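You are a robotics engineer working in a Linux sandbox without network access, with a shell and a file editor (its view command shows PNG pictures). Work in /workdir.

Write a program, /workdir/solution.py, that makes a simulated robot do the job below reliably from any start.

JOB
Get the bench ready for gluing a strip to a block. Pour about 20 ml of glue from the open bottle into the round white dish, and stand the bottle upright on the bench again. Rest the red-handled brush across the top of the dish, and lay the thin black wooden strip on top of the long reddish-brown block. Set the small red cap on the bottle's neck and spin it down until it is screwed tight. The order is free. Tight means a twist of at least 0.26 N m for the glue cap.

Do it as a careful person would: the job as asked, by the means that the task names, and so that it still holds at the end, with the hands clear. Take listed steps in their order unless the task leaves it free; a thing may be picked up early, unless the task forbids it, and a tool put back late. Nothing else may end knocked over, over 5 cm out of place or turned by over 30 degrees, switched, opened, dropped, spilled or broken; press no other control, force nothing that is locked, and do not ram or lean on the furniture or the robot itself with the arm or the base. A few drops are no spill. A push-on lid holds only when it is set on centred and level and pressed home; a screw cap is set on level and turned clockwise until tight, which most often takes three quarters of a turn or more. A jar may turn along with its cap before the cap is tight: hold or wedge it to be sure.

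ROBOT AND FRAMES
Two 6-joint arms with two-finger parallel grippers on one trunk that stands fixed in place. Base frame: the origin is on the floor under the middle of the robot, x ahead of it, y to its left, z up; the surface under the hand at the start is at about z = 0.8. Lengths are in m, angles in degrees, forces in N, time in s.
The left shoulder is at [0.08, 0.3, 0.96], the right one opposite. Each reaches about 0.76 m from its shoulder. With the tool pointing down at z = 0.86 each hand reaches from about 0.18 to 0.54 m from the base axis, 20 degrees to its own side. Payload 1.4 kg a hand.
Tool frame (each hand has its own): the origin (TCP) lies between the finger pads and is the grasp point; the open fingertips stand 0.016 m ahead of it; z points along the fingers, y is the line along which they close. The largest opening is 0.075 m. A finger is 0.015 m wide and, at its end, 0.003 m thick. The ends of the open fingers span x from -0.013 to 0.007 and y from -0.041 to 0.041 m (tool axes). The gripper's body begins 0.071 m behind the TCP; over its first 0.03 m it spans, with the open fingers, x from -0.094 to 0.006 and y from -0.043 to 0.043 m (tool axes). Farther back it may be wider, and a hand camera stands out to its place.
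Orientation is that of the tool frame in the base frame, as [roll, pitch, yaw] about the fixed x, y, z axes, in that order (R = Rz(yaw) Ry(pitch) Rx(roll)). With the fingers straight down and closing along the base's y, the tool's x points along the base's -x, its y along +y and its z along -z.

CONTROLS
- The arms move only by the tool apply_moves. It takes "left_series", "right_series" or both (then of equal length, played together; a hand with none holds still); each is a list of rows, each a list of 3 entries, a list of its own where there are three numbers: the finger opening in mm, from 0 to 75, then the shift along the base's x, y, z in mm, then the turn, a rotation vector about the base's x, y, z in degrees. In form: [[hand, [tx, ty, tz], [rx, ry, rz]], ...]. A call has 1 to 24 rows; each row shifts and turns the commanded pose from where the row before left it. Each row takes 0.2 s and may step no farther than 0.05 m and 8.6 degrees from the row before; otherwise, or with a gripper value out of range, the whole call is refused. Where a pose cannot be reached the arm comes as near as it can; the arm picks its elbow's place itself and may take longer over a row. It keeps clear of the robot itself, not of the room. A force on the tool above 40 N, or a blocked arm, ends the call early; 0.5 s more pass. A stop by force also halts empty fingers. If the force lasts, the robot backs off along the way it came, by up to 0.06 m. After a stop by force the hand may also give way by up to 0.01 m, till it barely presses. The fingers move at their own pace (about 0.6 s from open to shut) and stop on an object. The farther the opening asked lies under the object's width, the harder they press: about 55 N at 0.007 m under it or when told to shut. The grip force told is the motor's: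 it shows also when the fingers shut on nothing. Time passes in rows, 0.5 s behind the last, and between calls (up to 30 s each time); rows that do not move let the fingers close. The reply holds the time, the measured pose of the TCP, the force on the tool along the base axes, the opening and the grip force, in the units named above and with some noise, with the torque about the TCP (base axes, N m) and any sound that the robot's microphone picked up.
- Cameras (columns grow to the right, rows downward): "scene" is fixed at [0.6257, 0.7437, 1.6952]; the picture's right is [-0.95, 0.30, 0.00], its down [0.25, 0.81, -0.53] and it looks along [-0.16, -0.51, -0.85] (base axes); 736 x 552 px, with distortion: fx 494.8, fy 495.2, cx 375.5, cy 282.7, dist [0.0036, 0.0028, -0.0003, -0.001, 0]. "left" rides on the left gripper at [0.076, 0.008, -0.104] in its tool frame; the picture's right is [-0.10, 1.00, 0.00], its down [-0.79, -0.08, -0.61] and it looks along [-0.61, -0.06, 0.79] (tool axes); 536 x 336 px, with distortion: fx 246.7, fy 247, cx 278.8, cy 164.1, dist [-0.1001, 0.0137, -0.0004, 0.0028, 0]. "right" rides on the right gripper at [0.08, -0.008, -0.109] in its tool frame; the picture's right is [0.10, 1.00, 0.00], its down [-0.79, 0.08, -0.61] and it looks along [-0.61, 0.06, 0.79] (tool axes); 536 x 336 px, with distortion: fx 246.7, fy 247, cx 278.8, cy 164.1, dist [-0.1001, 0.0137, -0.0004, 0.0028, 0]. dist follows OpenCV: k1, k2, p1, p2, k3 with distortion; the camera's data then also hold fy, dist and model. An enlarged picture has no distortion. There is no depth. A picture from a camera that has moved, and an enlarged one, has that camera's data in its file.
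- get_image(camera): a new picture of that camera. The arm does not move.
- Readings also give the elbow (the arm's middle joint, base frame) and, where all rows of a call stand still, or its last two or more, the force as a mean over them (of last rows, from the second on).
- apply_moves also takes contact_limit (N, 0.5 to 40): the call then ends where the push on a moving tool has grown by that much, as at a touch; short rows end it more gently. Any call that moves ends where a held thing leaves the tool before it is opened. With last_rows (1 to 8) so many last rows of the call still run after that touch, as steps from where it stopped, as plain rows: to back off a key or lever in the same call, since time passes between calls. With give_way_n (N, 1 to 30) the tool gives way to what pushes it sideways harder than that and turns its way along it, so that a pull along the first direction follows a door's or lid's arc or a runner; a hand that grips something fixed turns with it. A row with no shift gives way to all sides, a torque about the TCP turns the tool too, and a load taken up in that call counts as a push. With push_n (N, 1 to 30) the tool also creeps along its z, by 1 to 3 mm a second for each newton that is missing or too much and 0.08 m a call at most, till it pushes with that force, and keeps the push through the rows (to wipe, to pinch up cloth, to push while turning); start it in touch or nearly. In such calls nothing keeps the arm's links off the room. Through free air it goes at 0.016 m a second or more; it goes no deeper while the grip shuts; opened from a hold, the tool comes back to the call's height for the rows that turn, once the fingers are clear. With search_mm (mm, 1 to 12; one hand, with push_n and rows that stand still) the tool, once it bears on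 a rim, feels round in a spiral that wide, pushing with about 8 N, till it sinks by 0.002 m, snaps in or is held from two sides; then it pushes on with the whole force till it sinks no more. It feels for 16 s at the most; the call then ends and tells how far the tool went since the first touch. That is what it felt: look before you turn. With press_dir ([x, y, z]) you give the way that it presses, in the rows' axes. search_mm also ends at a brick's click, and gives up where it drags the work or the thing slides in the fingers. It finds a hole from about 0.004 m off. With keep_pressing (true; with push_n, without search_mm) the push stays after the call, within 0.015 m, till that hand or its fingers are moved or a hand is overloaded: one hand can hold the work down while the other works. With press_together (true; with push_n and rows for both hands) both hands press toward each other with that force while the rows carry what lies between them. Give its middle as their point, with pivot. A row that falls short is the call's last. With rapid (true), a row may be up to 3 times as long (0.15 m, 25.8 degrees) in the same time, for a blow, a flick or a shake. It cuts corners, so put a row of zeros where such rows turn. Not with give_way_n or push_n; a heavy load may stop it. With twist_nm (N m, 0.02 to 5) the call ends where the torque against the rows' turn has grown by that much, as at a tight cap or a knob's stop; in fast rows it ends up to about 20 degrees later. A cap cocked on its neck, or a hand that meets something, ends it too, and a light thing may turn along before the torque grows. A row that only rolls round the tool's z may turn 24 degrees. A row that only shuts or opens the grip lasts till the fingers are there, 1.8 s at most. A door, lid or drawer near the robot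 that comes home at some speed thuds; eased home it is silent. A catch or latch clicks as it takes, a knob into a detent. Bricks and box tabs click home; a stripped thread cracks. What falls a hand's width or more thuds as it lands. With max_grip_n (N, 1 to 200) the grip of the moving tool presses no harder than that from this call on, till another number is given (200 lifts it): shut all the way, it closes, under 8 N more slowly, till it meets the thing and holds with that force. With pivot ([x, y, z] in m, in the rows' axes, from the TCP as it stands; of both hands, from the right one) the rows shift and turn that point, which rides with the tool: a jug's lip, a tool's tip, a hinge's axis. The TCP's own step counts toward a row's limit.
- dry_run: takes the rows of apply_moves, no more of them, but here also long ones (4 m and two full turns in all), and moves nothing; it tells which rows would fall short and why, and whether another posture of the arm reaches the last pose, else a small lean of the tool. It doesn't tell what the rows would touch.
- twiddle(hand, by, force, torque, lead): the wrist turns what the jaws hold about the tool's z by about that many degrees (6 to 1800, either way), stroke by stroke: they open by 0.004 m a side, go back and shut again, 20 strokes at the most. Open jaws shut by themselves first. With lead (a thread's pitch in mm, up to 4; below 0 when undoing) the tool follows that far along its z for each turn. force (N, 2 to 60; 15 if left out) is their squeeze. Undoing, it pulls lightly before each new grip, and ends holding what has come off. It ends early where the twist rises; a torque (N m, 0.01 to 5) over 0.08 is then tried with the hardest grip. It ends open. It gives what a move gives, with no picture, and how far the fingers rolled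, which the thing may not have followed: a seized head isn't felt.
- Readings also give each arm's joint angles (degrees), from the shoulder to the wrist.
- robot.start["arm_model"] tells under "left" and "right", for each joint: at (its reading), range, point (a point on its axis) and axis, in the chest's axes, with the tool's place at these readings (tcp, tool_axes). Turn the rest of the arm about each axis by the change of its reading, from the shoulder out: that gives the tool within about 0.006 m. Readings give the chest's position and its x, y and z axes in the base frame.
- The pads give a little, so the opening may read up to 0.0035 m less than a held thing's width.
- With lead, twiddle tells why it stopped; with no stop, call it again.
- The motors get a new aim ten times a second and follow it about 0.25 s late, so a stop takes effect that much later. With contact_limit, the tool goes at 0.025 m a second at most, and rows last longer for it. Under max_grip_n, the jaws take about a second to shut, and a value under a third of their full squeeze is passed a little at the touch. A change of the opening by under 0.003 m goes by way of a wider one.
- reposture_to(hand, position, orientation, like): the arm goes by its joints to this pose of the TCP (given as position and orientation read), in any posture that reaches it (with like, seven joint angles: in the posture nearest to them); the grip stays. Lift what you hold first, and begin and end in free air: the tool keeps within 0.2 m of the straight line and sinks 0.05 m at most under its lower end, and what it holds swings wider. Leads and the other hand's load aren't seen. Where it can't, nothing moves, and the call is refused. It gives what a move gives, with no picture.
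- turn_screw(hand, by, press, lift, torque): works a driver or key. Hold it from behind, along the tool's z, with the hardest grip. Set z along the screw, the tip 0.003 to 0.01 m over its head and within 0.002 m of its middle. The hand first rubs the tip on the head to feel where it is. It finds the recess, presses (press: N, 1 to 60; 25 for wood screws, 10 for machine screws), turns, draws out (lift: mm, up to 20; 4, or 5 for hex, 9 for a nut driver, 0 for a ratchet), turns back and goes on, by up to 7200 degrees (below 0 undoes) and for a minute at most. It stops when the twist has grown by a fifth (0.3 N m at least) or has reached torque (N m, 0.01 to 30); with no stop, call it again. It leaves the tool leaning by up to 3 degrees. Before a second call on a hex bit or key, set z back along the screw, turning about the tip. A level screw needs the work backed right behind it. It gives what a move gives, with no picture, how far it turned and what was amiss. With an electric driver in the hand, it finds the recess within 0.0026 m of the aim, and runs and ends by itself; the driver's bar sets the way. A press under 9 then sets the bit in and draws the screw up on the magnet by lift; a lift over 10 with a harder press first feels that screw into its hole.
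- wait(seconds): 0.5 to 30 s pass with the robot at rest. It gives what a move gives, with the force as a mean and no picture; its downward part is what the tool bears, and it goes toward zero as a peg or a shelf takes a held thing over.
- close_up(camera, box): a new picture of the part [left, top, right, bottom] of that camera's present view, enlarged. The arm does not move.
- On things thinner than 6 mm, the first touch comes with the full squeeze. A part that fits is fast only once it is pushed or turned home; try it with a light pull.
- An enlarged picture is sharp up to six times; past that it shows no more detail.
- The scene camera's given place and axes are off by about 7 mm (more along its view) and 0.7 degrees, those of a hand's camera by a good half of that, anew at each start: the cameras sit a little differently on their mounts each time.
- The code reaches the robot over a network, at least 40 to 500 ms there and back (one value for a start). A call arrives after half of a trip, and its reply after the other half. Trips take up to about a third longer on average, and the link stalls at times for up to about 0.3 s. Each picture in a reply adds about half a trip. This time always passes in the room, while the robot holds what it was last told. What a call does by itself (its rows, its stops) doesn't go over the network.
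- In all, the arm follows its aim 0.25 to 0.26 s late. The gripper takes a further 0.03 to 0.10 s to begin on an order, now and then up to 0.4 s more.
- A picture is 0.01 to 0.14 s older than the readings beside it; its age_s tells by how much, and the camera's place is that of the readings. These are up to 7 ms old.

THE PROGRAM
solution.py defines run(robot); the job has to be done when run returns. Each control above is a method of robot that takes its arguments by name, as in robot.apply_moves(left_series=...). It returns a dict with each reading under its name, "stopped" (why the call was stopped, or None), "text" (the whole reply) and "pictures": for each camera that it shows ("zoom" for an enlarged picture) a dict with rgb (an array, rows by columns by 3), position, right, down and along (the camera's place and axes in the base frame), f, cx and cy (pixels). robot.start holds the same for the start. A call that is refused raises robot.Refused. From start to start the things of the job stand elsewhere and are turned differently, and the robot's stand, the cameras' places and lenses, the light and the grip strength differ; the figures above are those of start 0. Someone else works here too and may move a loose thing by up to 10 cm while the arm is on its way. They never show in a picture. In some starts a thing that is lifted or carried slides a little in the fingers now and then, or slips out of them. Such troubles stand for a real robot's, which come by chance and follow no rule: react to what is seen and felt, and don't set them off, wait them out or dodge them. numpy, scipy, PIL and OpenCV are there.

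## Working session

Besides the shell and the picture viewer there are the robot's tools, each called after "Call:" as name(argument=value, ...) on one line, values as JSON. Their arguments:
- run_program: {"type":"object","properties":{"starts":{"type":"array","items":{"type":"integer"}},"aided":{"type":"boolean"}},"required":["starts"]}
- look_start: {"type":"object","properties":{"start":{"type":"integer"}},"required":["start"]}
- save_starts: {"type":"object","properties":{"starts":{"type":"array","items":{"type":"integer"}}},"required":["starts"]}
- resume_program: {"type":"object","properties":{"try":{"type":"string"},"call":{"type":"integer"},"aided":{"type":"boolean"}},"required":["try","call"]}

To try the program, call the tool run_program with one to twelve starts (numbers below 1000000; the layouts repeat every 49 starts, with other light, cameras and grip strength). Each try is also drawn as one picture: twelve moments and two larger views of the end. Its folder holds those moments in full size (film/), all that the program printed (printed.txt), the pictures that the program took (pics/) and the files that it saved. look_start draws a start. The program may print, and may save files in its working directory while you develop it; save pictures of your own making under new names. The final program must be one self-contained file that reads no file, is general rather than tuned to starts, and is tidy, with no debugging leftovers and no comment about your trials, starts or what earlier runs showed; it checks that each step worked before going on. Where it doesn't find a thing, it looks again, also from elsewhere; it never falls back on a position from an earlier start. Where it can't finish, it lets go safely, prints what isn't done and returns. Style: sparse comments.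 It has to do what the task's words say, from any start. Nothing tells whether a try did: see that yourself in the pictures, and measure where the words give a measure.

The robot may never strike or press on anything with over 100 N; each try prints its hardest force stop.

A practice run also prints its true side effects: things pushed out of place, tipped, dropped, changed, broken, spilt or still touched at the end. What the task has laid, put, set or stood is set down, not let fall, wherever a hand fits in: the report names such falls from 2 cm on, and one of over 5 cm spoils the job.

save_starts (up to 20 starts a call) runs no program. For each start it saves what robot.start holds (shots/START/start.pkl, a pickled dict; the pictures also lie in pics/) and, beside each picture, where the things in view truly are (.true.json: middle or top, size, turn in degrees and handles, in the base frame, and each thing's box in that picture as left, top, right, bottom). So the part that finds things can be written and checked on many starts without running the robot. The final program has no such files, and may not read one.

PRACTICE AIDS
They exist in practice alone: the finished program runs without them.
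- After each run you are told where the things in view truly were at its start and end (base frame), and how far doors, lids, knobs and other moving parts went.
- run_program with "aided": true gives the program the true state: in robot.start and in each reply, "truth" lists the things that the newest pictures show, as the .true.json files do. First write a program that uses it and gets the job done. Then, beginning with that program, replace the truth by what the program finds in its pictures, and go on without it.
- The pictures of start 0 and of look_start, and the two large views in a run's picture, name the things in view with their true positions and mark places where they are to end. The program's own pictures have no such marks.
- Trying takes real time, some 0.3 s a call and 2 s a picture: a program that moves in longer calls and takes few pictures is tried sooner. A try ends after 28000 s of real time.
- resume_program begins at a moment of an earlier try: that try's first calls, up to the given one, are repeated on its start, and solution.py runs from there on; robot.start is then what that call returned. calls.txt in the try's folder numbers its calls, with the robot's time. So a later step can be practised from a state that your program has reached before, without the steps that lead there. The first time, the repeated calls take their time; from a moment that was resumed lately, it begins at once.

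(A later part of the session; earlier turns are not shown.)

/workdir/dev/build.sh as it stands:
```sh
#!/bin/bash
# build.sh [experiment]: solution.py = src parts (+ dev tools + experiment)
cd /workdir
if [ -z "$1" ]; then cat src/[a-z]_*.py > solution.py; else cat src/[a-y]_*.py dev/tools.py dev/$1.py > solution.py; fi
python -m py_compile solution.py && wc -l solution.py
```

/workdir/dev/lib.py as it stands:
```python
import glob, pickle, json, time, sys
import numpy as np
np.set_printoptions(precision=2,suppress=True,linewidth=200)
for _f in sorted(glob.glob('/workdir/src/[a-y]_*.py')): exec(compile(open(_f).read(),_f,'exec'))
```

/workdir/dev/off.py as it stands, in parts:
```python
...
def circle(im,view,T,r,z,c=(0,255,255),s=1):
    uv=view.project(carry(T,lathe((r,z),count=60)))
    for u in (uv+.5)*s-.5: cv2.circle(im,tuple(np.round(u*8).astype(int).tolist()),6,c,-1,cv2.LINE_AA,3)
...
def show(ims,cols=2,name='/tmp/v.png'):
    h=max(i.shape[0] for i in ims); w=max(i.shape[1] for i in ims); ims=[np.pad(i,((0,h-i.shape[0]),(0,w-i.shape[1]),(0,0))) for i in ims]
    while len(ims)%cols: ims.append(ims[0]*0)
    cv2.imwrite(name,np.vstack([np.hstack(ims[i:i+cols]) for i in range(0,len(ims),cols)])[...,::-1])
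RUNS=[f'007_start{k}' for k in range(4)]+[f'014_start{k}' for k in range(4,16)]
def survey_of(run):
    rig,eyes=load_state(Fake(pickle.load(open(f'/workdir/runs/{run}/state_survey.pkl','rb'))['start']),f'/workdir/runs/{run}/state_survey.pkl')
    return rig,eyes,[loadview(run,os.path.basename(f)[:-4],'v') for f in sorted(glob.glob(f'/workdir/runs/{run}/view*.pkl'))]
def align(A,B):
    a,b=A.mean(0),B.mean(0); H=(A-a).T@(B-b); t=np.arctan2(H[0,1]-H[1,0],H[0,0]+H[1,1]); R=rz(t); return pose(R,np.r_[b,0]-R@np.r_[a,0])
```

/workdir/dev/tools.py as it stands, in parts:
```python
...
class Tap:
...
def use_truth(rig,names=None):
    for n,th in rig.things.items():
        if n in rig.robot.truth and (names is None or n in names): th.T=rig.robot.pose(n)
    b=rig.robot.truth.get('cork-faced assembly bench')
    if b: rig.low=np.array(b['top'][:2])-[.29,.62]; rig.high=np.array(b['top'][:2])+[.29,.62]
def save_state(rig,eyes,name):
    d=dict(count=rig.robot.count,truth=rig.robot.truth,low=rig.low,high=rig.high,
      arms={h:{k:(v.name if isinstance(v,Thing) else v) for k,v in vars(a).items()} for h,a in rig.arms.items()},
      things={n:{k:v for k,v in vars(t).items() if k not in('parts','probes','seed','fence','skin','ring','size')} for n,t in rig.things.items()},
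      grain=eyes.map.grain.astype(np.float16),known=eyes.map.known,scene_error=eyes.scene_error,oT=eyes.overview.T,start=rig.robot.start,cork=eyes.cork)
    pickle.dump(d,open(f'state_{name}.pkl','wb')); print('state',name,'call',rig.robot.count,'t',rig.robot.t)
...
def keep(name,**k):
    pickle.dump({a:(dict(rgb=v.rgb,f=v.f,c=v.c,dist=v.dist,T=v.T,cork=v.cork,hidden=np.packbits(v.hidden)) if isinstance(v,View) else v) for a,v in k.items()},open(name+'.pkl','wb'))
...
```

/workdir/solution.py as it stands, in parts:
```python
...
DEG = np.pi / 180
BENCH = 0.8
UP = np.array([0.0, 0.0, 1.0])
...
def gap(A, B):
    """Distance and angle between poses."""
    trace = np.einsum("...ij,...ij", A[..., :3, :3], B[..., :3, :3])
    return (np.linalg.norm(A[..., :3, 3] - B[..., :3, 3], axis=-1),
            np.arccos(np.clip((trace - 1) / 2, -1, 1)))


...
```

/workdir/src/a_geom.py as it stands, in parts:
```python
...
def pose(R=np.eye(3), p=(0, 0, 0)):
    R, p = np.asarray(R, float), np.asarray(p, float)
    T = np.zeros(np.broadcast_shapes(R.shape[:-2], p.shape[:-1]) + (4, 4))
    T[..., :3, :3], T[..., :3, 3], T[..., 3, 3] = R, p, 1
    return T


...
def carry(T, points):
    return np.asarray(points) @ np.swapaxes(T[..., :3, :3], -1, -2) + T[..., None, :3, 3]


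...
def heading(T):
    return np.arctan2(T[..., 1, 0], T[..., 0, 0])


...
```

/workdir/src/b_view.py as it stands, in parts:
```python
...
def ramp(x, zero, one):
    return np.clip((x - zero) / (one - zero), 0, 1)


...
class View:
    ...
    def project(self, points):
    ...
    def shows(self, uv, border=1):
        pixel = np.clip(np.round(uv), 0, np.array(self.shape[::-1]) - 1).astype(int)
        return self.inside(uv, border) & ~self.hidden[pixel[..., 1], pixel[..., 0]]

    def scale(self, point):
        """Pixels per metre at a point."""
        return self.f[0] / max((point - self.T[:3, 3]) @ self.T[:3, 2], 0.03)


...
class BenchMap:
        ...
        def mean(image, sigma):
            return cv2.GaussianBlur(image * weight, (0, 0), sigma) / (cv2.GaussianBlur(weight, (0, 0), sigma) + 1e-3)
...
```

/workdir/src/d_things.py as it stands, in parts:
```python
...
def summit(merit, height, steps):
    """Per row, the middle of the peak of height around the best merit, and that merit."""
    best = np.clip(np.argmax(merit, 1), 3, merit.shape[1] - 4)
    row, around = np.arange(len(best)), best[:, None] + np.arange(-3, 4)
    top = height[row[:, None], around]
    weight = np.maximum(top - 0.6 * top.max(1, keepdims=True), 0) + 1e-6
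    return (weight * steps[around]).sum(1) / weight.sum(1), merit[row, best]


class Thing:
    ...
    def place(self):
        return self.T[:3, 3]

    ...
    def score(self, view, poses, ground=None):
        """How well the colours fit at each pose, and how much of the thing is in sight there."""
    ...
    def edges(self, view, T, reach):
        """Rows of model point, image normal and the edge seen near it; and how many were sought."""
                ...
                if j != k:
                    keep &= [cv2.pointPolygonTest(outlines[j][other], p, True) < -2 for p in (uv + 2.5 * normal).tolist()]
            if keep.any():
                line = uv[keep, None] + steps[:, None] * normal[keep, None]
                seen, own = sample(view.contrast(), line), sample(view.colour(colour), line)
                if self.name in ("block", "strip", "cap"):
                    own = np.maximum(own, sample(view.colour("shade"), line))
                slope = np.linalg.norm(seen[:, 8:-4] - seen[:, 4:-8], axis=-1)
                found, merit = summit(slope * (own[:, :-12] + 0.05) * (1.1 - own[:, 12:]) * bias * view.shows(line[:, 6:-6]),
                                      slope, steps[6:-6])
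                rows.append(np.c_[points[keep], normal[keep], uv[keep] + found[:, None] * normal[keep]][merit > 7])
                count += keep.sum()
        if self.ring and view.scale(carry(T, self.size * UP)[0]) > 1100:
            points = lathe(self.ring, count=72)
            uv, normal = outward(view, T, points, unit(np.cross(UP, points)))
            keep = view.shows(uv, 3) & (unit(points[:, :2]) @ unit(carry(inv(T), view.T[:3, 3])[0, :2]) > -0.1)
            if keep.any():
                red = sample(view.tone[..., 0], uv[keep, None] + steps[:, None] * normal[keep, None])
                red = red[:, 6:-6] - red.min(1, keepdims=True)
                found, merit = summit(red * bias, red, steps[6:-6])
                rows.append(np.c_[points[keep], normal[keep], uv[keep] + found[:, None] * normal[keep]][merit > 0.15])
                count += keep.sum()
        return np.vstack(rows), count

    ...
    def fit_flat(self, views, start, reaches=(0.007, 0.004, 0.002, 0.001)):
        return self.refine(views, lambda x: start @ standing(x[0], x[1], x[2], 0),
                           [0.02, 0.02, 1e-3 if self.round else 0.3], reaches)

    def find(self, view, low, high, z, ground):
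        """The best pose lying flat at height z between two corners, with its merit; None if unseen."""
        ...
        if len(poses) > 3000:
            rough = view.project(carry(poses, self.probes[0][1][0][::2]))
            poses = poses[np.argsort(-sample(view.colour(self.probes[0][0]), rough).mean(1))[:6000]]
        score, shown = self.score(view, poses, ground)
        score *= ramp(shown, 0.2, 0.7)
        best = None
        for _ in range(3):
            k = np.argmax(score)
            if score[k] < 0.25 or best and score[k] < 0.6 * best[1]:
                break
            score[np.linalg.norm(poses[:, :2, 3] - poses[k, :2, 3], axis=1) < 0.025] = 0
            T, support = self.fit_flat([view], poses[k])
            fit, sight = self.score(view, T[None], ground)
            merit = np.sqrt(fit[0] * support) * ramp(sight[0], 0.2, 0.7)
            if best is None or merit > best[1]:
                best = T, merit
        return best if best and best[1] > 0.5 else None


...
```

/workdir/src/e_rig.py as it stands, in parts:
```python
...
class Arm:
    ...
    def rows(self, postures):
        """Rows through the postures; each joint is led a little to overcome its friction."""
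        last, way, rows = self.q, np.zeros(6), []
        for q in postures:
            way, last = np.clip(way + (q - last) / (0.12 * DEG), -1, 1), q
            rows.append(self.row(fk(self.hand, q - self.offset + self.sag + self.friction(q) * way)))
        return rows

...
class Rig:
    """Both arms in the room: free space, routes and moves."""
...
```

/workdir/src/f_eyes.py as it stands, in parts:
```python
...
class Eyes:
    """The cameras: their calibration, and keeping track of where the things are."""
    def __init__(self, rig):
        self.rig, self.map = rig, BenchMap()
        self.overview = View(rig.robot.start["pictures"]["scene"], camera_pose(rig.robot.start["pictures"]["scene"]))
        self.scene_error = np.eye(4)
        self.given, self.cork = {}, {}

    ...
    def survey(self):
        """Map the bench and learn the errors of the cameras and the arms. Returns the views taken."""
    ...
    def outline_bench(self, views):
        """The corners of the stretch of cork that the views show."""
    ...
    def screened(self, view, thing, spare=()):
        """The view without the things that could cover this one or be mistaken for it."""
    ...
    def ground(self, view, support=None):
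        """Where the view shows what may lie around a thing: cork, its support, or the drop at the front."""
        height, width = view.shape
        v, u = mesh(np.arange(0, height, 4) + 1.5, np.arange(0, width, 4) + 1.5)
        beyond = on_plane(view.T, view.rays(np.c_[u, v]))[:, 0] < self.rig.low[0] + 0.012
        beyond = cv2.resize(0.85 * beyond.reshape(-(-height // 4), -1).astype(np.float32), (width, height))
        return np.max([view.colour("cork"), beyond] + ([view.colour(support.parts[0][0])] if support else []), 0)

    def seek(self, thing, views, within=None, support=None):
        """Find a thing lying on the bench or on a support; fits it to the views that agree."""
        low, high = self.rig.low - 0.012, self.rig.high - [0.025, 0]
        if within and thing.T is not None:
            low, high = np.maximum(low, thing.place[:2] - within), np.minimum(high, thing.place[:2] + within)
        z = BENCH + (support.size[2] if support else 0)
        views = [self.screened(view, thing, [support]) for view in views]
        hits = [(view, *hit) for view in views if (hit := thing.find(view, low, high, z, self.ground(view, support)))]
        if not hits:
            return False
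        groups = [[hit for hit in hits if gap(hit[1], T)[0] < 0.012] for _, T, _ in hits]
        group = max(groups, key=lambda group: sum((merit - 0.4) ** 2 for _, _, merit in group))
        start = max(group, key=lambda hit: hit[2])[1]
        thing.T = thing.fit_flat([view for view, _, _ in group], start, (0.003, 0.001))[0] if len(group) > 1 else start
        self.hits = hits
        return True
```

```bash
cd /workdir; python - <<'E'
s=open('src/d_things.py').read()
s=s.replace('''                found, merit = summit(slope * (own[:, :-12] + 0.05) * (1.1 - own[:, 12:]) * bias * view.shows(line[:, 6:-6]),
                                      slope, steps[6:-6])
                rows.append(np.c_[points[keep], normal[keep], uv[keep] + found[:, None] * normal[keep]][merit > 7])
''','''                sharp = slope * (own[:, :-12] + 0.05) * view.shows(line[:, 6:-6])
                found, best = summit(sharp * (1.15 - own[:, 12:]) * bias, slope, steps[6:-6])
                rows.append(np.c_[points[keep], normal[keep], uv[keep] + found[:, None] * normal[keep]][sharp[best] > 16])
''')
s=s.replace('''                found, merit = summit(red * bias, red, steps[6:-6])
                rows.append(np.c_[points[keep], normal[keep], uv[keep] + found[:, None] * normal[keep]][merit > 0.15])
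''','''                found, best = summit(red * bias, red, steps[6:-6])
                rows.append(np.c_[points[keep], normal[keep], uv[keep] + found[:, None] * normal[keep]][red[best] > 0.15])
''')
s=s.replace('''around the best merit, and that merit."""''','''around the best merit, and the index of that."""''').replace("weight.sum(1), merit[row, best]","weight.sum(1), (row, best)")
s=s.replace('''            fit, sight = self.score(view, T[None], ground)
            merit = np.sqrt(fit[0] * support) * ramp(sight[0], 0.2, 0.7)
''','''            fit, sight = self.score(view, T[None], ground)
            merit = np.sqrt(fit[0]) * support * ramp(sight[0], 0.2, 0.7)
''').replace("return best if best and best[1] > 0.5 else None","return best if best and best[1] > 0.35 else None").replace("score[k] < 0.6 * best[1]","score[k] < best[1] ** 2")
open('src/d_things.py','w').write(s)
s=open('src/f_eyes.py').read()
i=s.index("    def seek(self")
s=s[:i]+'''    def seek(self, thing, views, within=None, support=None):
        """Find a thing lying on the bench or on a support, in all the views that show that place."""
        low, high = self.rig.low + (-0.004 if thing.name == "strip" else 0.015), self.rig.high - [0.025, 0]
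        if within and thing.T is not None:
            low, high = np.maximum(low, thing.place[:2] - within), np.minimum(high, thing.place[:2] + within)
        z = BENCH + (support.size[2] if support else 0)
        views = [self.screened(view, thing, [support]) for view in views]
        grounds = [self.ground(view, support) for view in views]
        hits = [hit for view, ground in zip(views, grounds) if (hit := thing.find(view, low, high, z, ground))]
        tried, best = [], (0, None)
        for T, merit in sorted(hits, key=lambda hit: -hit[1]):
            if len(tried) < 4 and all(gap(T, other)[0] > 0.008 for other in tried):
                tried.append(T)
                showing = [k for k, view in enumerate(views) if thing.score(view, T[None])[1][0] > 0.45]
                if len(showing) > 1:
                    T, edged = thing.fit_flat([views[k] for k in showing], T, (0.004, 0.002, 0.001))
                    merit = edged * np.sqrt(np.mean([thing.score(views[k], T[None], grounds[k])[0] for k in showing]))
                    merit *= len(showing) ** 0.15
                best = max(best, (merit, T), key=lambda entry: entry[0])
                self.hits.append((merit, T, len(showing)))
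        if best[0] > 0.45:
            thing.T = best[1]
        return best[0] > 0.45
'''
open('src/f_eyes.py','w').write(s)
E
cat > dev/det2.py <<'E'
from off import *
out={}
for run in (sys.argv[1:] or RUNS):
    rig,eyes,views=survey_of(run); tap=rig.robot; t0=time.process_time()
    lo,hi=rig.low,rig.high; eyes.outline_bench(views)
    for t in rig.things.values(): t.T=None
    H={}
    for n,t in rig.things.items(): eyes.hits=[]; eyes.seek(t,views); H[n]=eyes.hits
    ok=[n for n in H if rig.things[n].T is not None and n in tap.truth and gap(rig.things[n].T,tap.pose(n))[0]<.04]
    A=align(np.array([tap.pose(n)[:2,3] for n in ok]),np.array([rig.things[n].T[:2,3] for n in ok]))
    line=f'{run[9:]} {time.process_time()-t0:.0f}s'
    for n,t in rig.things.items():
        T=A@tap.pose(n); line+=f' | {n} '+('MISS' if t.T is None else f'{gap(t.T,T)[0]*1000:.1f}'+('' if t.round else f' {((heading(t.T)-heading(T)+t.symmetry/2)%t.symmetry-t.symmetry/2)/DEG:.0f}d'))
        line+=f" {max([m for m,P,c in H[n] if gap(P,T)[0]<.008]+[0]):.2f}/{max([m for m,P,c in H[n] if gap(P,T)[0]>=.008]+[0]):.2f}"
    print(line); out[run]={n:(t.T,[0,0]) for n,t in rig.things.items()}
if not sys.argv[1:]: pickle.dump(out,open('found.pkl','wb'))
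E
cd dev; python det2.py
```

```text
0 4s | bottle 1.2 1.12/0.00 | dish 0.5 0.98/0.00 | block 0.7 -0d 1.24/0.00 | brush 3.2 1d 0.80/0.00 | cap 0.3 1.06/0.00 | strip 0.2 -0d 1.07/0.63 | felt 1.3 0d 0.62/0.38
1 4s | bottle 3.5 0.76/0.00 | dish 4.3 0.68/0.30 | block 5.8 -0d 0.99/0.49 | brush 1.7 0d 1.02/0.00 | cap 2.5 0.94/0.00 | strip 2.6 1d 1.20/0.54 | felt 5.4 1d 0.61/0.00
2 3s | bottle 1.3 1.03/0.00 | dish 1.2 0.98/0.00 | block 2.0 0d 0.92/0.00 | brush 3.1 1d 0.81/0.00 | cap 0.7 1.13/0.00 | strip 1.1 1d 1.13/0.45 | felt 1.5 0d 0.70/0.00
3 4s | bottle 0.4 0.89/0.00 | dish 1.1 0.85/0.00 | block 0.7 -0d 1.08/0.57 | brush 2.0 -1d 0.79/0.00 | cap 0.8 1.06/0.00 | strip 0.6 0d 1.07/0.79 | felt 1.2 -1d 0.47/0.00
4 3s | bottle 0.6 0.82/0.10 | dish 0.9 1.19/0.31 | block 0.4 0d 1.14/0.00 | brush 3.6 -0d 0.90/0.00 | cap 0.3 0.85/0.00 | strip 0.6 0d 0.86/0.43 | felt 2.0 0d 0.57/0.47
5 3s | bottle 0.3 0.89/0.11 | dish 1.3 1.08/0.00 | block 0.3 0d 0.90/0.00 | brush 2.0 -0d 0.61/0.00 | cap 0.5 0.84/0.00 | strip 0.9 0d 0.64/0.52 | felt 1.7 0d 0.49/0.00
6 4s | bottle 0.3 1.04/0.00 | dish 1.4 0.93/0.00 | block 1.9 0d 0.86/0.00 | brush 2.7 -0d 0.54/0.00 | cap 0.8 0.62/0.00 | strip 1.0 0d 1.09/0.46 | felt 1.3 0d 0.59/0.00
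7 4s | bottle 0.5 0.92/0.00 | dish 0.8 1.25/0.00 | block 0.6 1d 1.13/0.54 | brush 2.0 0d 0.91/0.00 | cap 0.4 1.09/0.00 | strip 0.6 1d 0.92/0.55 | felt 0.3 0d 0.65/0.00
8 3s | bottle 0.9 0.98/0.00 | dish 0.6 0.99/0.00 | block 1.4 -0d 1.15/0.65 | brush 1.3 1d 0.83/0.00 | cap 0.7 0.93/0.00 | strip 0.3 -0d 0.90/0.47 | felt MISS 0.34/0.00
9 4s | bottle 0.4 1.05/0.00 | dish 0.9 1.03/0.00 | block 0.7 0d 1.04/0.00 | brush 2.5 0d 0.89/0.00 | cap 1.0 0.95/0.00 | strip 0.8 0d 0.99/0.64 | felt 1.2 -0d 0.68/0.46
10 3s | bottle 0.1 0.95/0.00 | dish 2.3 0.83/0.00 | block 1.5 1d 0.95/0.00 | brush 2.2 -0d 0.85/0.00 | cap 0.6 0.78/0.00 | strip 0.6 0d 1.30/0.49 | felt 1.4 -1d 0.66/0.48
11 4s | bottle 1.0 1.02/0.00 | dish 0.2 1.17/0.00 | block 0.9 0d 1.28/0.00 | brush 2.7 -1d 0.72/0.00 | cap 0.7 1.15/0.00 | strip 0.3 -0d 1.20/0.49 | felt 2.3 -0d 0.61/0.38
12 4s | bottle 1.6 0.85/0.00 | dish 1.7 0.79/0.40 | block 3.7 -0d 1.07/0.00 | brush 6.7 0d 0.79/0.00 | cap 1.1 0.97/0.00 | strip 1.8 0d 1.30/0.56 | felt 0.8 0d 0.62/0.54
13 4s | bottle 0.8 0.83/0.00 | dish 1.3 0.88/0.00 | block 0.4 -0d 1.14/0.00 | brush 3.2 0d 1.02/0.00 | cap 1.0 1.18/0.00 | strip 1.2 -1d 0.83/0.53 | felt 1.7 -0d 0.67/0.00
14 4s | bottle 0.6 1.06/0.00 | dish 2.3 0.92/0.00 | block 0.6 0d 1.12/0.00 | brush 1.3 -1d 0.62/0.00 | cap 0.6 0.96/0.00 | strip 450.5 -1d 0.58/0.72 | felt 2.9 -0d 0.45/0.00
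15 4s | bottle 0.5 0.96/0.15 | dish 1.1 0.89/0.00 | block 0.3 -0d 1.04/0.68 | brush 2.7 -2d 0.77/0.00 | cap 0.5 0.77/0.00 | strip 0.3 0d 1.10/0.70 | felt 1.8 0d 0.53/0.24
```

```bash
cd /workdir/dev; cat > t8.py <<'E'
from off import *
ims=[]
for a in sys.argv[1:]:
    run,n=a.split(':'); run=[r for r in RUNS if r.endswith('start'+run)][0]
    rig,eyes,views=survey_of(run); eyes.outline_bench(views)
    for t in rig.things.values(): t.T=None
    for m,th in rig.things.items():
        eyes.hits=[]; eyes.seek(th,views)
        if m==n: break
    for merit,T,c in sorted(eyes.hits,key=lambda h:-h[0])[:2]:
      for k,v in enumerate(views):
        w=eyes.screened(v,th); sc,sh=th.score(w,T[None],eyes.ground(w))
        if sh[0]<.45: continue
        c=v.project(carry(T,th.size*UP/2))[0]; r=v.scale(T[:3,3])*th.size.max()*.7; z=100/r
        M=np.array([[z,0,100-z*c[0]],[0,z,100-z*c[1]]]); im=cv2.warpAffine(v.rgb,M,(200,200),flags=cv2.INTER_CUBIC)
        for _,part in th.parts: cv2.polylines(im,[np.round(cv2.convexHull((v.project(carry(T,part))*z+M[:,2]).astype(np.float32))*8).astype(np.int32)],True,(255,0,0),1,cv2.LINE_AA,3)
        rows,cnt=th.edges(w,T,.001)
        for u in rows[:,5:]*z+M[:,2]: cv2.circle(im,tuple(u.round().astype(int).tolist()),1,(0,255,255),-1)
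        cv2.putText(im,f'{a} v{k} m{merit:.2f} c{sc[0]:.2f} {len(rows)}/{cnt}',(2,12),0,.36,(255,255,0),1); ims.append(im)
show(ims[:24],8)
E
python t8.py 14:strip 5:strip 3:strip 15:strip
```

```text
(no output)
```

View /tmp/v.png

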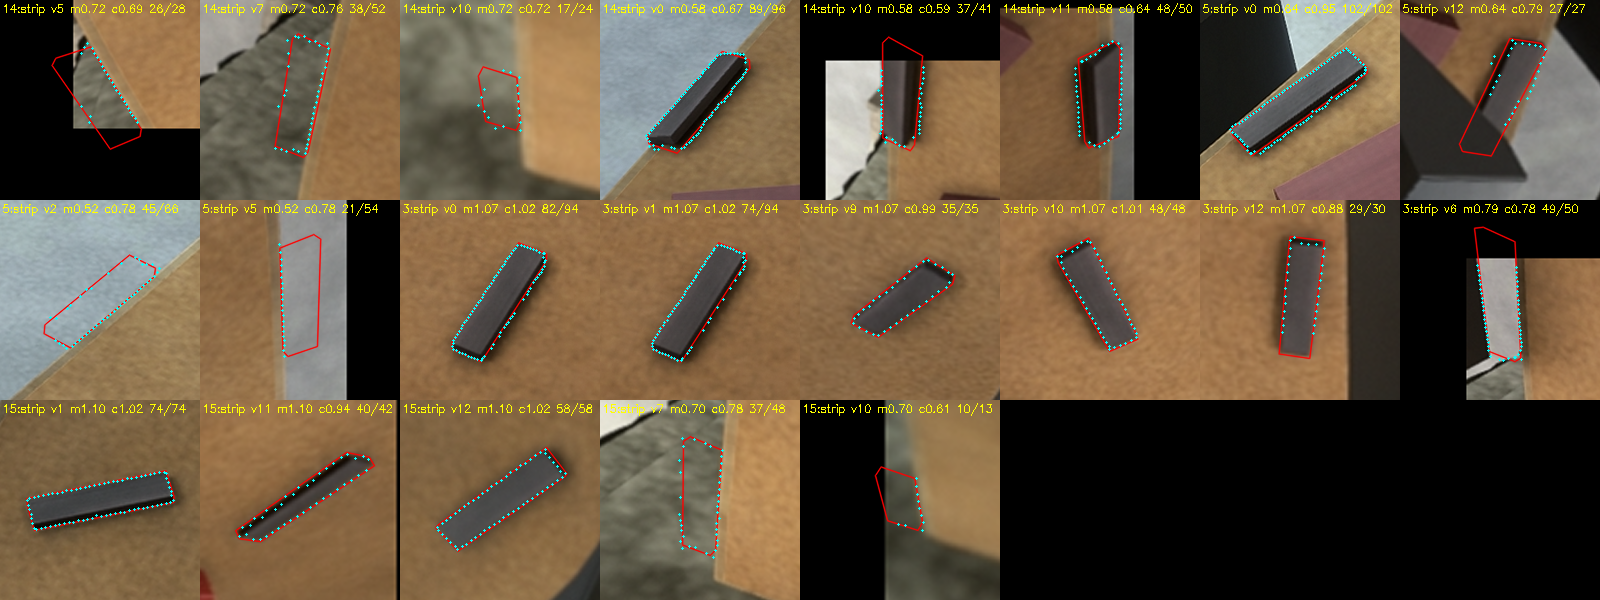

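```bash
cd /workdir; cat > dev/x8.py <<'E'
def run(robot):
    tap=Tap(robot); rig=Rig(tap); eyes=Eyes(rig); t0=time.process_time(); mounts={h:a.mount for h,a in rig.arms.items()}; oT=eyes.overview.T
    views=eyes.survey(); shots,tips,tiles=eyes.debug
    pickle.dump(dict(shots=[(a.hand,r,f) for a,r,v,f in shots],tips={a.hand:t for a,t in tips.items()},mounts=mounts,oT=oT),open('calib.pkl','wb'))
    for k,v in enumerate(views): keep(f'view{k:02d}',v=v)
    use_truth(rig); save_state(rig,eyes,'survey')
E
sed -i "s/        self.given, self.cork = {}, {}/        self.given, self.cork, self.hits = {}, {}, []/" src/f_eyes.py; dev/build.sh x8
```

```text
1186 solution.py
```

Call:
run_program(starts=[1,7,12,16,17,18,19,20,21,22,23,24], aided=true)

```text
start 1: the program ran to its end; ended at 29 s after 21 calls; force stops 0; side effects: none; picture: runs/015_start1/film.png
truly, at the start (base frame, m): glue bottle middle [0.423, 0.109, 0.857], turned 100.0 degrees; glue dish middle [0.639, -0.141, 0.817], turned -142.0 degrees; cork-faced assembly bench top [0.54, 0.07, 0.8], turned -180.0 degrees; glue brush middle [0.545, 0.365, 0.808], turned 62.0 degrees; ebony strip middle [0.388, -0.087, 0.803], turned 82.0 degrees; mahogany block middle [0.379, -0.267, 0.809], turned -96.0 degrees; glue cap middle [0.469, 0.17, 0.812], turned -180.0 degrees; felt buffing block middle [0.639, 0.19, 0.815], turned -180.0 degrees
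truly, at the end (base frame, m): glue bottle middle [0.423, 0.109, 0.857], turned 100.0 degrees; glue dish middle [0.639, -0.141, 0.817], turned -142.0 degrees; cork-faced assembly bench top [0.54, 0.07, 0.8], turned -180.0 degrees; glue brush middle [0.545, 0.365, 0.808], turned 62.0 degrees; ebony strip middle [0.388, -0.087, 0.803], turned 82.0 degrees; mahogany block middle [0.379, -0.267, 0.809], turned -96.0 degrees; glue cap middle [0.469, 0.17, 0.812], turned -180.0 degrees; felt buffing block middle [0.639, 0.19, 0.815], turned -180.0 degrees
state survey call 21 t 28.1

start 7: the program ran to its end; ended at 30 s after 19 calls; force stops 0; side effects: none; picture: runs/015_start7/film.png
truly, at the start (base frame, m): glue bottle middle [0.632, 0.107, 0.857], turned 101.0 degrees; glue dish middle [0.593, -0.211, 0.817], turned 95.0 degrees; cork-faced assembly bench top [0.54, 0.02, 0.8], turned -180.0 degrees; glue brush middle [0.52, 0.268, 0.808], turned 129.0 degrees; ebony strip middle [0.456, -0.081, 0.803], turned -126.0 degrees; mahogany block middle [0.437, -0.24, 0.809], turned -180.0 degrees; glue cap middle [0.551, 0.12, 0.812], turned -180.0 degrees; felt buffing block middle [0.721, 0.14, 0.815], turned -180.0 degrees
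truly, at the end (base frame, m): glue bottle middle [0.632, 0.107, 0.857], turned 101.0 degrees; glue dish middle [0.593, -0.211, 0.817], turned 95.0 degrees; cork-faced assembly bench top [0.54, 0.02, 0.8], turned -180.0 degrees; glue brush middle [0.52, 0.268, 0.808], turned 129.0 degrees; ebony strip middle [0.456, -0.081, 0.803], turned -126.0 degrees; mahogany block middle [0.437, -0.24, 0.809], turned -180.0 degrees; glue cap middle [0.551, 0.12, 0.812], turned -180.0 degrees; felt buffing block middle [0.721, 0.14, 0.815], turned -180.0 degrees
state survey call 19 t 28.6

start 12: the program ran to its end; ended at 31 s after 20 calls; force stops 0; side effects: none; picture: runs/015_start12/film.png
truly, at the start (base frame, m): glue bottle middle [0.57, -0.144, 0.857], turned 36.0 degrees; glue dish middle [0.531, -0.312, 0.817], turned -25.0 degrees; cork-faced assembly bench top [0.54, 0.02, 0.8], turned -180.0 degrees; glue brush middle [0.298, 0.136, 0.808], turned -108.0 degrees; ebony strip middle [0.39, -0.24, 0.803], turned -135.0 degrees; mahogany block middle [0.359, -0.396, 0.809], turned -13.0 degrees; glue cap middle [0.42, -0.031, 0.812], turned -180.0 degrees; felt buffing block middle [0.59, -0.011, 0.815], turned -180.0 degrees
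truly, at the end (base frame, m): glue bottle middle [0.57, -0.144, 0.857], turned 36.0 degrees; glue dish middle [0.531, -0.312, 0.817], turned -25.0 degrees; cork-faced assembly bench top [0.54, 0.02, 0.8], turned -180.0 degrees; glue brush middle [0.298, 0.136, 0.808], turned -108.0 degrees; ebony strip middle [0.39, -0.24, 0.803], turned -135.0 degrees; mahogany block middle [0.359, -0.396, 0.809], turned -13.0 degrees; glue cap middle [0.42, -0.031, 0.812], turned -180.0 degrees; felt buffing block middle [0.59, -0.011, 0.815], turned -180.0 degrees
state survey call 20 t 29.2

start 16: the program ran to its end; ended at 28 s after 19 calls; force stops 0; side effects: none; picture: runs/015_start16/film.png
truly, at the start (base frame, m): glue bottle middle [0.487, 0.241, 0.857], turned 129.0 degrees; glue dish middle [0.508, 0.126, 0.817], turned 146.0 degrees; cork-faced assembly bench top [0.59, 0.12, 0.8], turned -180.0 degrees; glue brush middle [0.576, 0.475, 0.808], turned 10.0 degrees; ebony strip middle [0.376, 0.266, 0.803], turned 22.0 degrees; mahogany block middle [0.443, -0.134, 0.809], turned 94.0 degrees; glue cap middle [0.47, 0.373, 0.812], turned -180.0 degrees; felt buffing block middle [0.64, 0.393, 0.815], turned -180.0 degrees
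truly, at the end (base frame, m): glue bottle middle [0.487, 0.241, 0.857], turned 129.0 degrees; glue dish middle [0.508, 0.126, 0.817], turned 146.0 degrees; cork-faced assembly bench top [0.59, 0.12, 0.8], turned -180.0 degrees; glue brush middle [0.576, 0.475, 0.808], turned 10.0 degrees; ebony strip middle [0.376, 0.266, 0.803], turned 22.0 degrees; mahogany block middle [0.443, -0.134, 0.809], turned 94.0 degrees; glue cap middle [0.47, 0.373, 0.812], turned -180.0 degrees; felt buffing block middle [0.64, 0.393, 0.815], turned -180.0 degrees
state survey call 19 t 26.5

start 17: the program ran to its end; ended at 27 s after 19 calls; force stops 0; side effects: none; picture: runs/015_start17/film.png
truly, at the start (base frame, m): glue bottle middle [0.582, 0.107, 0.857], turned 148.0 degrees; glue dish middle [0.601, -0.206, 0.817], turned 160.0 degrees; cork-faced assembly bench top [0.59, 0.02, 0.8], turned -180.0 degrees; glue brush middle [0.33, 0.331, 0.808], turned 65.0 degrees; ebony strip middle [0.447, 0.005, 0.803], turned -78.0 degrees; mahogany block middle [0.407, -0.298, 0.809], turned -116.0 degrees; glue cap middle [0.47, 0.17, 0.812], turned -180.0 degrees; felt buffing block middle [0.64, 0.19, 0.815], turned -180.0 degrees
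truly, at the end (base frame, m): glue bottle middle [0.582, 0.107, 0.857], turned 148.0 degrees; glue dish middle [0.601, -0.206, 0.817], turned 160.0 degrees; cork-faced assembly bench top [0.59, 0.02, 0.8], turned -180.0 degrees; glue brush middle [0.33, 0.331, 0.808], turned 65.0 degrees; ebony strip middle [0.447, 0.005, 0.803], turned -78.0 degrees; mahogany block middle [0.407, -0.298, 0.809], turned -116.0 degrees; glue cap middle [0.47, 0.17, 0.812], turned -180.0 degrees; felt buffing block middle [0.64, 0.19, 0.815], turned -180.0 degrees
state survey call 19 t 25.9

start 18: the program ran to its end; ended at 27 s after 18 calls; force stops 0; side effects: none; picture: runs/015_start18/film.png
truly, at the start (base frame, m): glue bottle middle [0.422, -0.118, 0.857], turned 2.0 degrees; glue dish middle [0.637, -0.188, 0.817], turned 68.0 degrees; cork-faced assembly bench top [0.59, 0.07, 0.8], turned -180.0 degrees; glue brush middle [0.529, 0.21, 0.808], turned -146.0 degrees; ebony strip middle [0.476, -0.203, 0.803], turned 43.0 degrees; mahogany block middle [0.433, -0.406, 0.809], turned -15.0 degrees; glue cap middle [0.47, -0.024, 0.812], turned -180.0 degrees; felt buffing block middle [0.64, -0.004, 0.815], turned -180.0 degrees
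truly, at the end (base frame, m): glue bottle middle [0.422, -0.118, 0.857], turned 2.0 degrees; glue dish middle [0.637, -0.188, 0.817], turned 68.0 degrees; cork-faced assembly bench top [0.59, 0.07, 0.8], turned -180.0 degrees; glue brush middle [0.529, 0.21, 0.808], turned -146.0 degrees; ebony strip middle [0.476, -0.203, 0.803], turned 43.0 degrees; mahogany block middle [0.433, -0.406, 0.809], turned -15.0 degrees; glue cap middle [0.47, -0.024, 0.812], turned -180.0 degrees; felt buffing block middle [0.64, -0.004, 0.815], turned -180.0 degrees
state survey call 18 t 26.2

start 19: the program ran to its end; ended at 36 s after 19 calls; force stops 0; side effects: none; picture: runs/015_start19/film.png
truly, at the start (base frame, m): glue bottle middle [0.513, 0.048, 0.857], turned 164.0 degrees; glue dish middle [0.497, -0.16, 0.817], turned -149.0 degrees; cork-faced assembly bench top [0.59, 0.07, 0.8], turned -180.0 degrees; glue brush middle [0.514, 0.306, 0.808], turned 64.0 degrees; ebony strip middle [0.436, -0.03, 0.803], turned -62.0 degrees; mahogany block middle [0.471, -0.376, 0.809], turned 83.0 degrees; glue cap middle [0.47, 0.115, 0.812], turned -180.0 degrees; felt buffing block middle [0.64, 0.135, 0.815], turned -180.0 degrees
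truly, at the end (base frame, m): glue bottle middle [0.513, 0.048, 0.857], turned 164.0 degrees; glue dish middle [0.497, -0.16, 0.817], turned -149.0 degrees; cork-faced assembly bench top [0.59, 0.07, 0.8], turned -180.0 degrees; glue brush middle [0.514, 0.306, 0.808], turned 64.0 degrees; ebony strip middle [0.436, -0.03, 0.803], turned -62.0 degrees; mahogany block middle [0.471, -0.376, 0.809], turned 83.0 degrees; glue cap middle [0.47, 0.115, 0.812], turned -180.0 degrees; felt buffing block middle [0.64, 0.135, 0.815], turned -180.0 degrees
state survey call 19 t 33.4

start 20: the program ran to its end; ended at 26 s after 22 calls; force stops 0; side effects: none; picture: runs/015_start20/film.png
truly, at the start (base frame, m): glue bottle middle [0.495, -0.035, 0.857], turned -43.0 degrees; glue dish middle [0.524, -0.356, 0.817], turned -117.0 degrees; cork-faced assembly bench top [0.54, 0.07, 0.8], turned -180.0 degrees; glue brush middle [0.382, 0.166, 0.808], turned 123.0 degrees; ebony strip middle [0.307, -0.182, 0.803], turned -56.0 degrees; mahogany block middle [0.346, -0.391, 0.809], turned -1.0 degrees; glue cap middle [0.42, 0.046, 0.812], turned -180.0 degrees; felt buffing block middle [0.59, 0.066, 0.815], turned -180.0 degrees
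truly, at the end (base frame, m): glue bottle middle [0.495, -0.035, 0.857], turned -43.0 degrees; glue dish middle [0.524, -0.356, 0.817], turned -117.0 degrees; cork-faced assembly bench top [0.54, 0.07, 0.8], turned -180.0 degrees; glue brush middle [0.382, 0.166, 0.808], turned 123.0 degrees; ebony strip middle [0.307, -0.182, 0.803], turned -56.0 degrees; mahogany block middle [0.346, -0.391, 0.809], turned -1.0 degrees; glue cap middle [0.42, 0.046, 0.812], turned -180.0 degrees; felt buffing block middle [0.59, 0.066, 0.815], turned -180.0 degrees
state survey call 22 t 25.3

start 21: the program ran to its end; ended at 26 s after 18 calls; force stops 0; side effects: none; picture: runs/015_start21/film.png
truly, at the start (base frame, m): glue bottle middle [0.408, -0.104, 0.857], turned -107.0 degrees; glue dish middle [0.577, -0.318, 0.817], turned 116.0 degrees; cork-faced assembly bench top [0.59, 0.07, 0.8], turned -180.0 degrees; glue brush middle [0.373, 0.192, 0.808], turned 35.0 degrees; ebony strip middle [0.359, -0.2, 0.803], turned 36.0 degrees; mahogany block middle [0.327, -0.376, 0.809], turned 102.0 degrees; glue cap middle [0.47, 0.03, 0.812], turned -180.0 degrees; felt buffing block middle [0.64, 0.05, 0.815], turned -180.0 degrees
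truly, at the end (base frame, m): glue bottle middle [0.408, -0.104, 0.857], turned -107.0 degrees; glue dish middle [0.577, -0.318, 0.817], turned 116.0 degrees; cork-faced assembly bench top [0.59, 0.07, 0.8], turned -180.0 degrees; glue brush middle [0.373, 0.192, 0.808], turned 35.0 degrees; ebony strip middle [0.359, -0.2, 0.803], turned 36.0 degrees; mahogany block middle [0.327, -0.376, 0.809], turned 102.0 degrees; glue cap middle [0.47, 0.03, 0.812], turned -180.0 degrees; felt buffing block middle [0.64, 0.05, 0.815], turned -180.0 degrees
state survey call 18 t 25.2

start 22: the program ran to its end; ended at 28 s after 19 calls; force stops 0; side effects: none; picture: runs/015_start22/film.png
truly, at the start (base frame, m): glue bottle middle [0.416, -0.138, 0.857], turned -106.0 degrees; glue dish middle [0.671, -0.28, 0.817], turned 147.0 degrees; cork-faced assembly bench top [0.59, 0.02, 0.8], turned -180.0 degrees; glue brush middle [0.461, 0.181, 0.808], turned 25.0 degrees; ebony strip middle [0.523, -0.281, 0.803], turned -3.0 degrees; mahogany block middle [0.528, -0.438, 0.809], turned -136.0 degrees; glue cap middle [0.47, -0.078, 0.812], turned -180.0 degrees; felt buffing block middle [0.64, -0.058, 0.815], turned -180.0 degrees
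truly, at the end (base frame, m): glue bottle middle [0.416, -0.138, 0.857], turned -106.0 degrees; glue dish middle [0.671, -0.28, 0.817], turned 147.0 degrees; cork-faced assembly bench top [0.59, 0.02, 0.8], turned -180.0 degrees; glue brush middle [0.461, 0.181, 0.808], turned 25.0 degrees; ebony strip middle [0.523, -0.281, 0.803], turned -3.0 degrees; mahogany block middle [0.528, -0.438, 0.809], turned -136.0 degrees; glue cap middle [0.47, -0.078, 0.812], turned -180.0 degrees; felt buffing block middle [0.64, -0.058, 0.815], turned -180.0 degrees
state survey call 19 t 27.0

start 23: the program ran to its end; ended at 32 s after 19 calls; force stops 0; side effects: none; picture: runs/015_start23/film.png
truly, at the start (base frame, m): glue bottle middle [0.57, -0.059, 0.857], turned -171.0 degrees; glue dish middle [0.409, -0.203, 0.817], turned 97.0 degrees; cork-faced assembly bench top [0.59, 0.07, 0.8], turned -180.0 degrees; glue brush middle [0.432, 0.258, 0.808], turned -176.0 degrees; ebony strip middle [0.446, -0.01, 0.803], turned 102.0 degrees; mahogany block middle [0.471, -0.379, 0.809], turned -114.0 degrees; glue cap middle [0.47, 0.071, 0.812], turned -180.0 degrees; felt buffing block middle [0.64, 0.091, 0.815], turned -180.0 degrees
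truly, at the end (base frame, m): glue bottle middle [0.57, -0.059, 0.857], turned -171.0 degrees; glue dish middle [0.409, -0.203, 0.817], turned 97.0 degrees; cork-faced assembly bench top [0.59, 0.07, 0.8], turned -180.0 degrees; glue brush middle [0.432, 0.258, 0.808], turned -176.0 degrees; ebony strip middle [0.446, -0.01, 0.803], turned 102.0 degrees; mahogany block middle [0.471, -0.379, 0.809], turned -114.0 degrees; glue cap middle [0.47, 0.071, 0.812], turned -180.0 degrees; felt buffing block middle [0.64, 0.091, 0.815], turned -180.0 degrees
state survey call 19 t 30.5

start 24: the program ran to its end; ended at 32 s after 20 calls; force stops 0; side effects: none; picture: runs/015_start24/film.png
truly, at the start (base frame, m): glue bottle middle [0.594, 0.061, 0.857], turned -112.0 degrees; glue dish middle [0.689, -0.095, 0.817], turned 146.0 degrees; cork-faced assembly bench top [0.64, 0.07, 0.8], turned -180.0 degrees; glue brush middle [0.611, 0.266, 0.808], turned -62.0 degrees; ebony strip middle [0.453, -0.037, 0.803], turned -131.0 degrees; mahogany block middle [0.424, -0.287, 0.809], turned 33.0 degrees; glue cap middle [0.52, 0.064, 0.812], turned -180.0 degrees; felt buffing block middle [0.69, 0.084, 0.815], turned -180.0 degrees
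truly, at the end (base frame, m): glue bottle middle [0.594, 0.061, 0.857], turned -112.0 degrees; glue dish middle [0.689, -0.095, 0.817], turned 146.0 degrees; cork-faced assembly bench top [0.64, 0.07, 0.8], turned -180.0 degrees; glue brush middle [0.611, 0.266, 0.808], turned -62.0 degrees; ebony strip middle [0.453, -0.037, 0.803], turned -131.0 degrees; mahogany block middle [0.424, -0.287, 0.809], turned 33.0 degrees; glue cap middle [0.52, 0.064, 0.812], turned -180.0 degrees; felt buffing block middle [0.69, 0.084, 0.815], turned -180.0 degrees
state survey call 20 t 30.2
```

```bash
ls /workdir/runs | tail -12
```

```text
015_start1
015_start12
015_start16
015_start17
015_start18
015_start19
015_start20
015_start21
015_start22
015_start23
015_start24
015_start7
```

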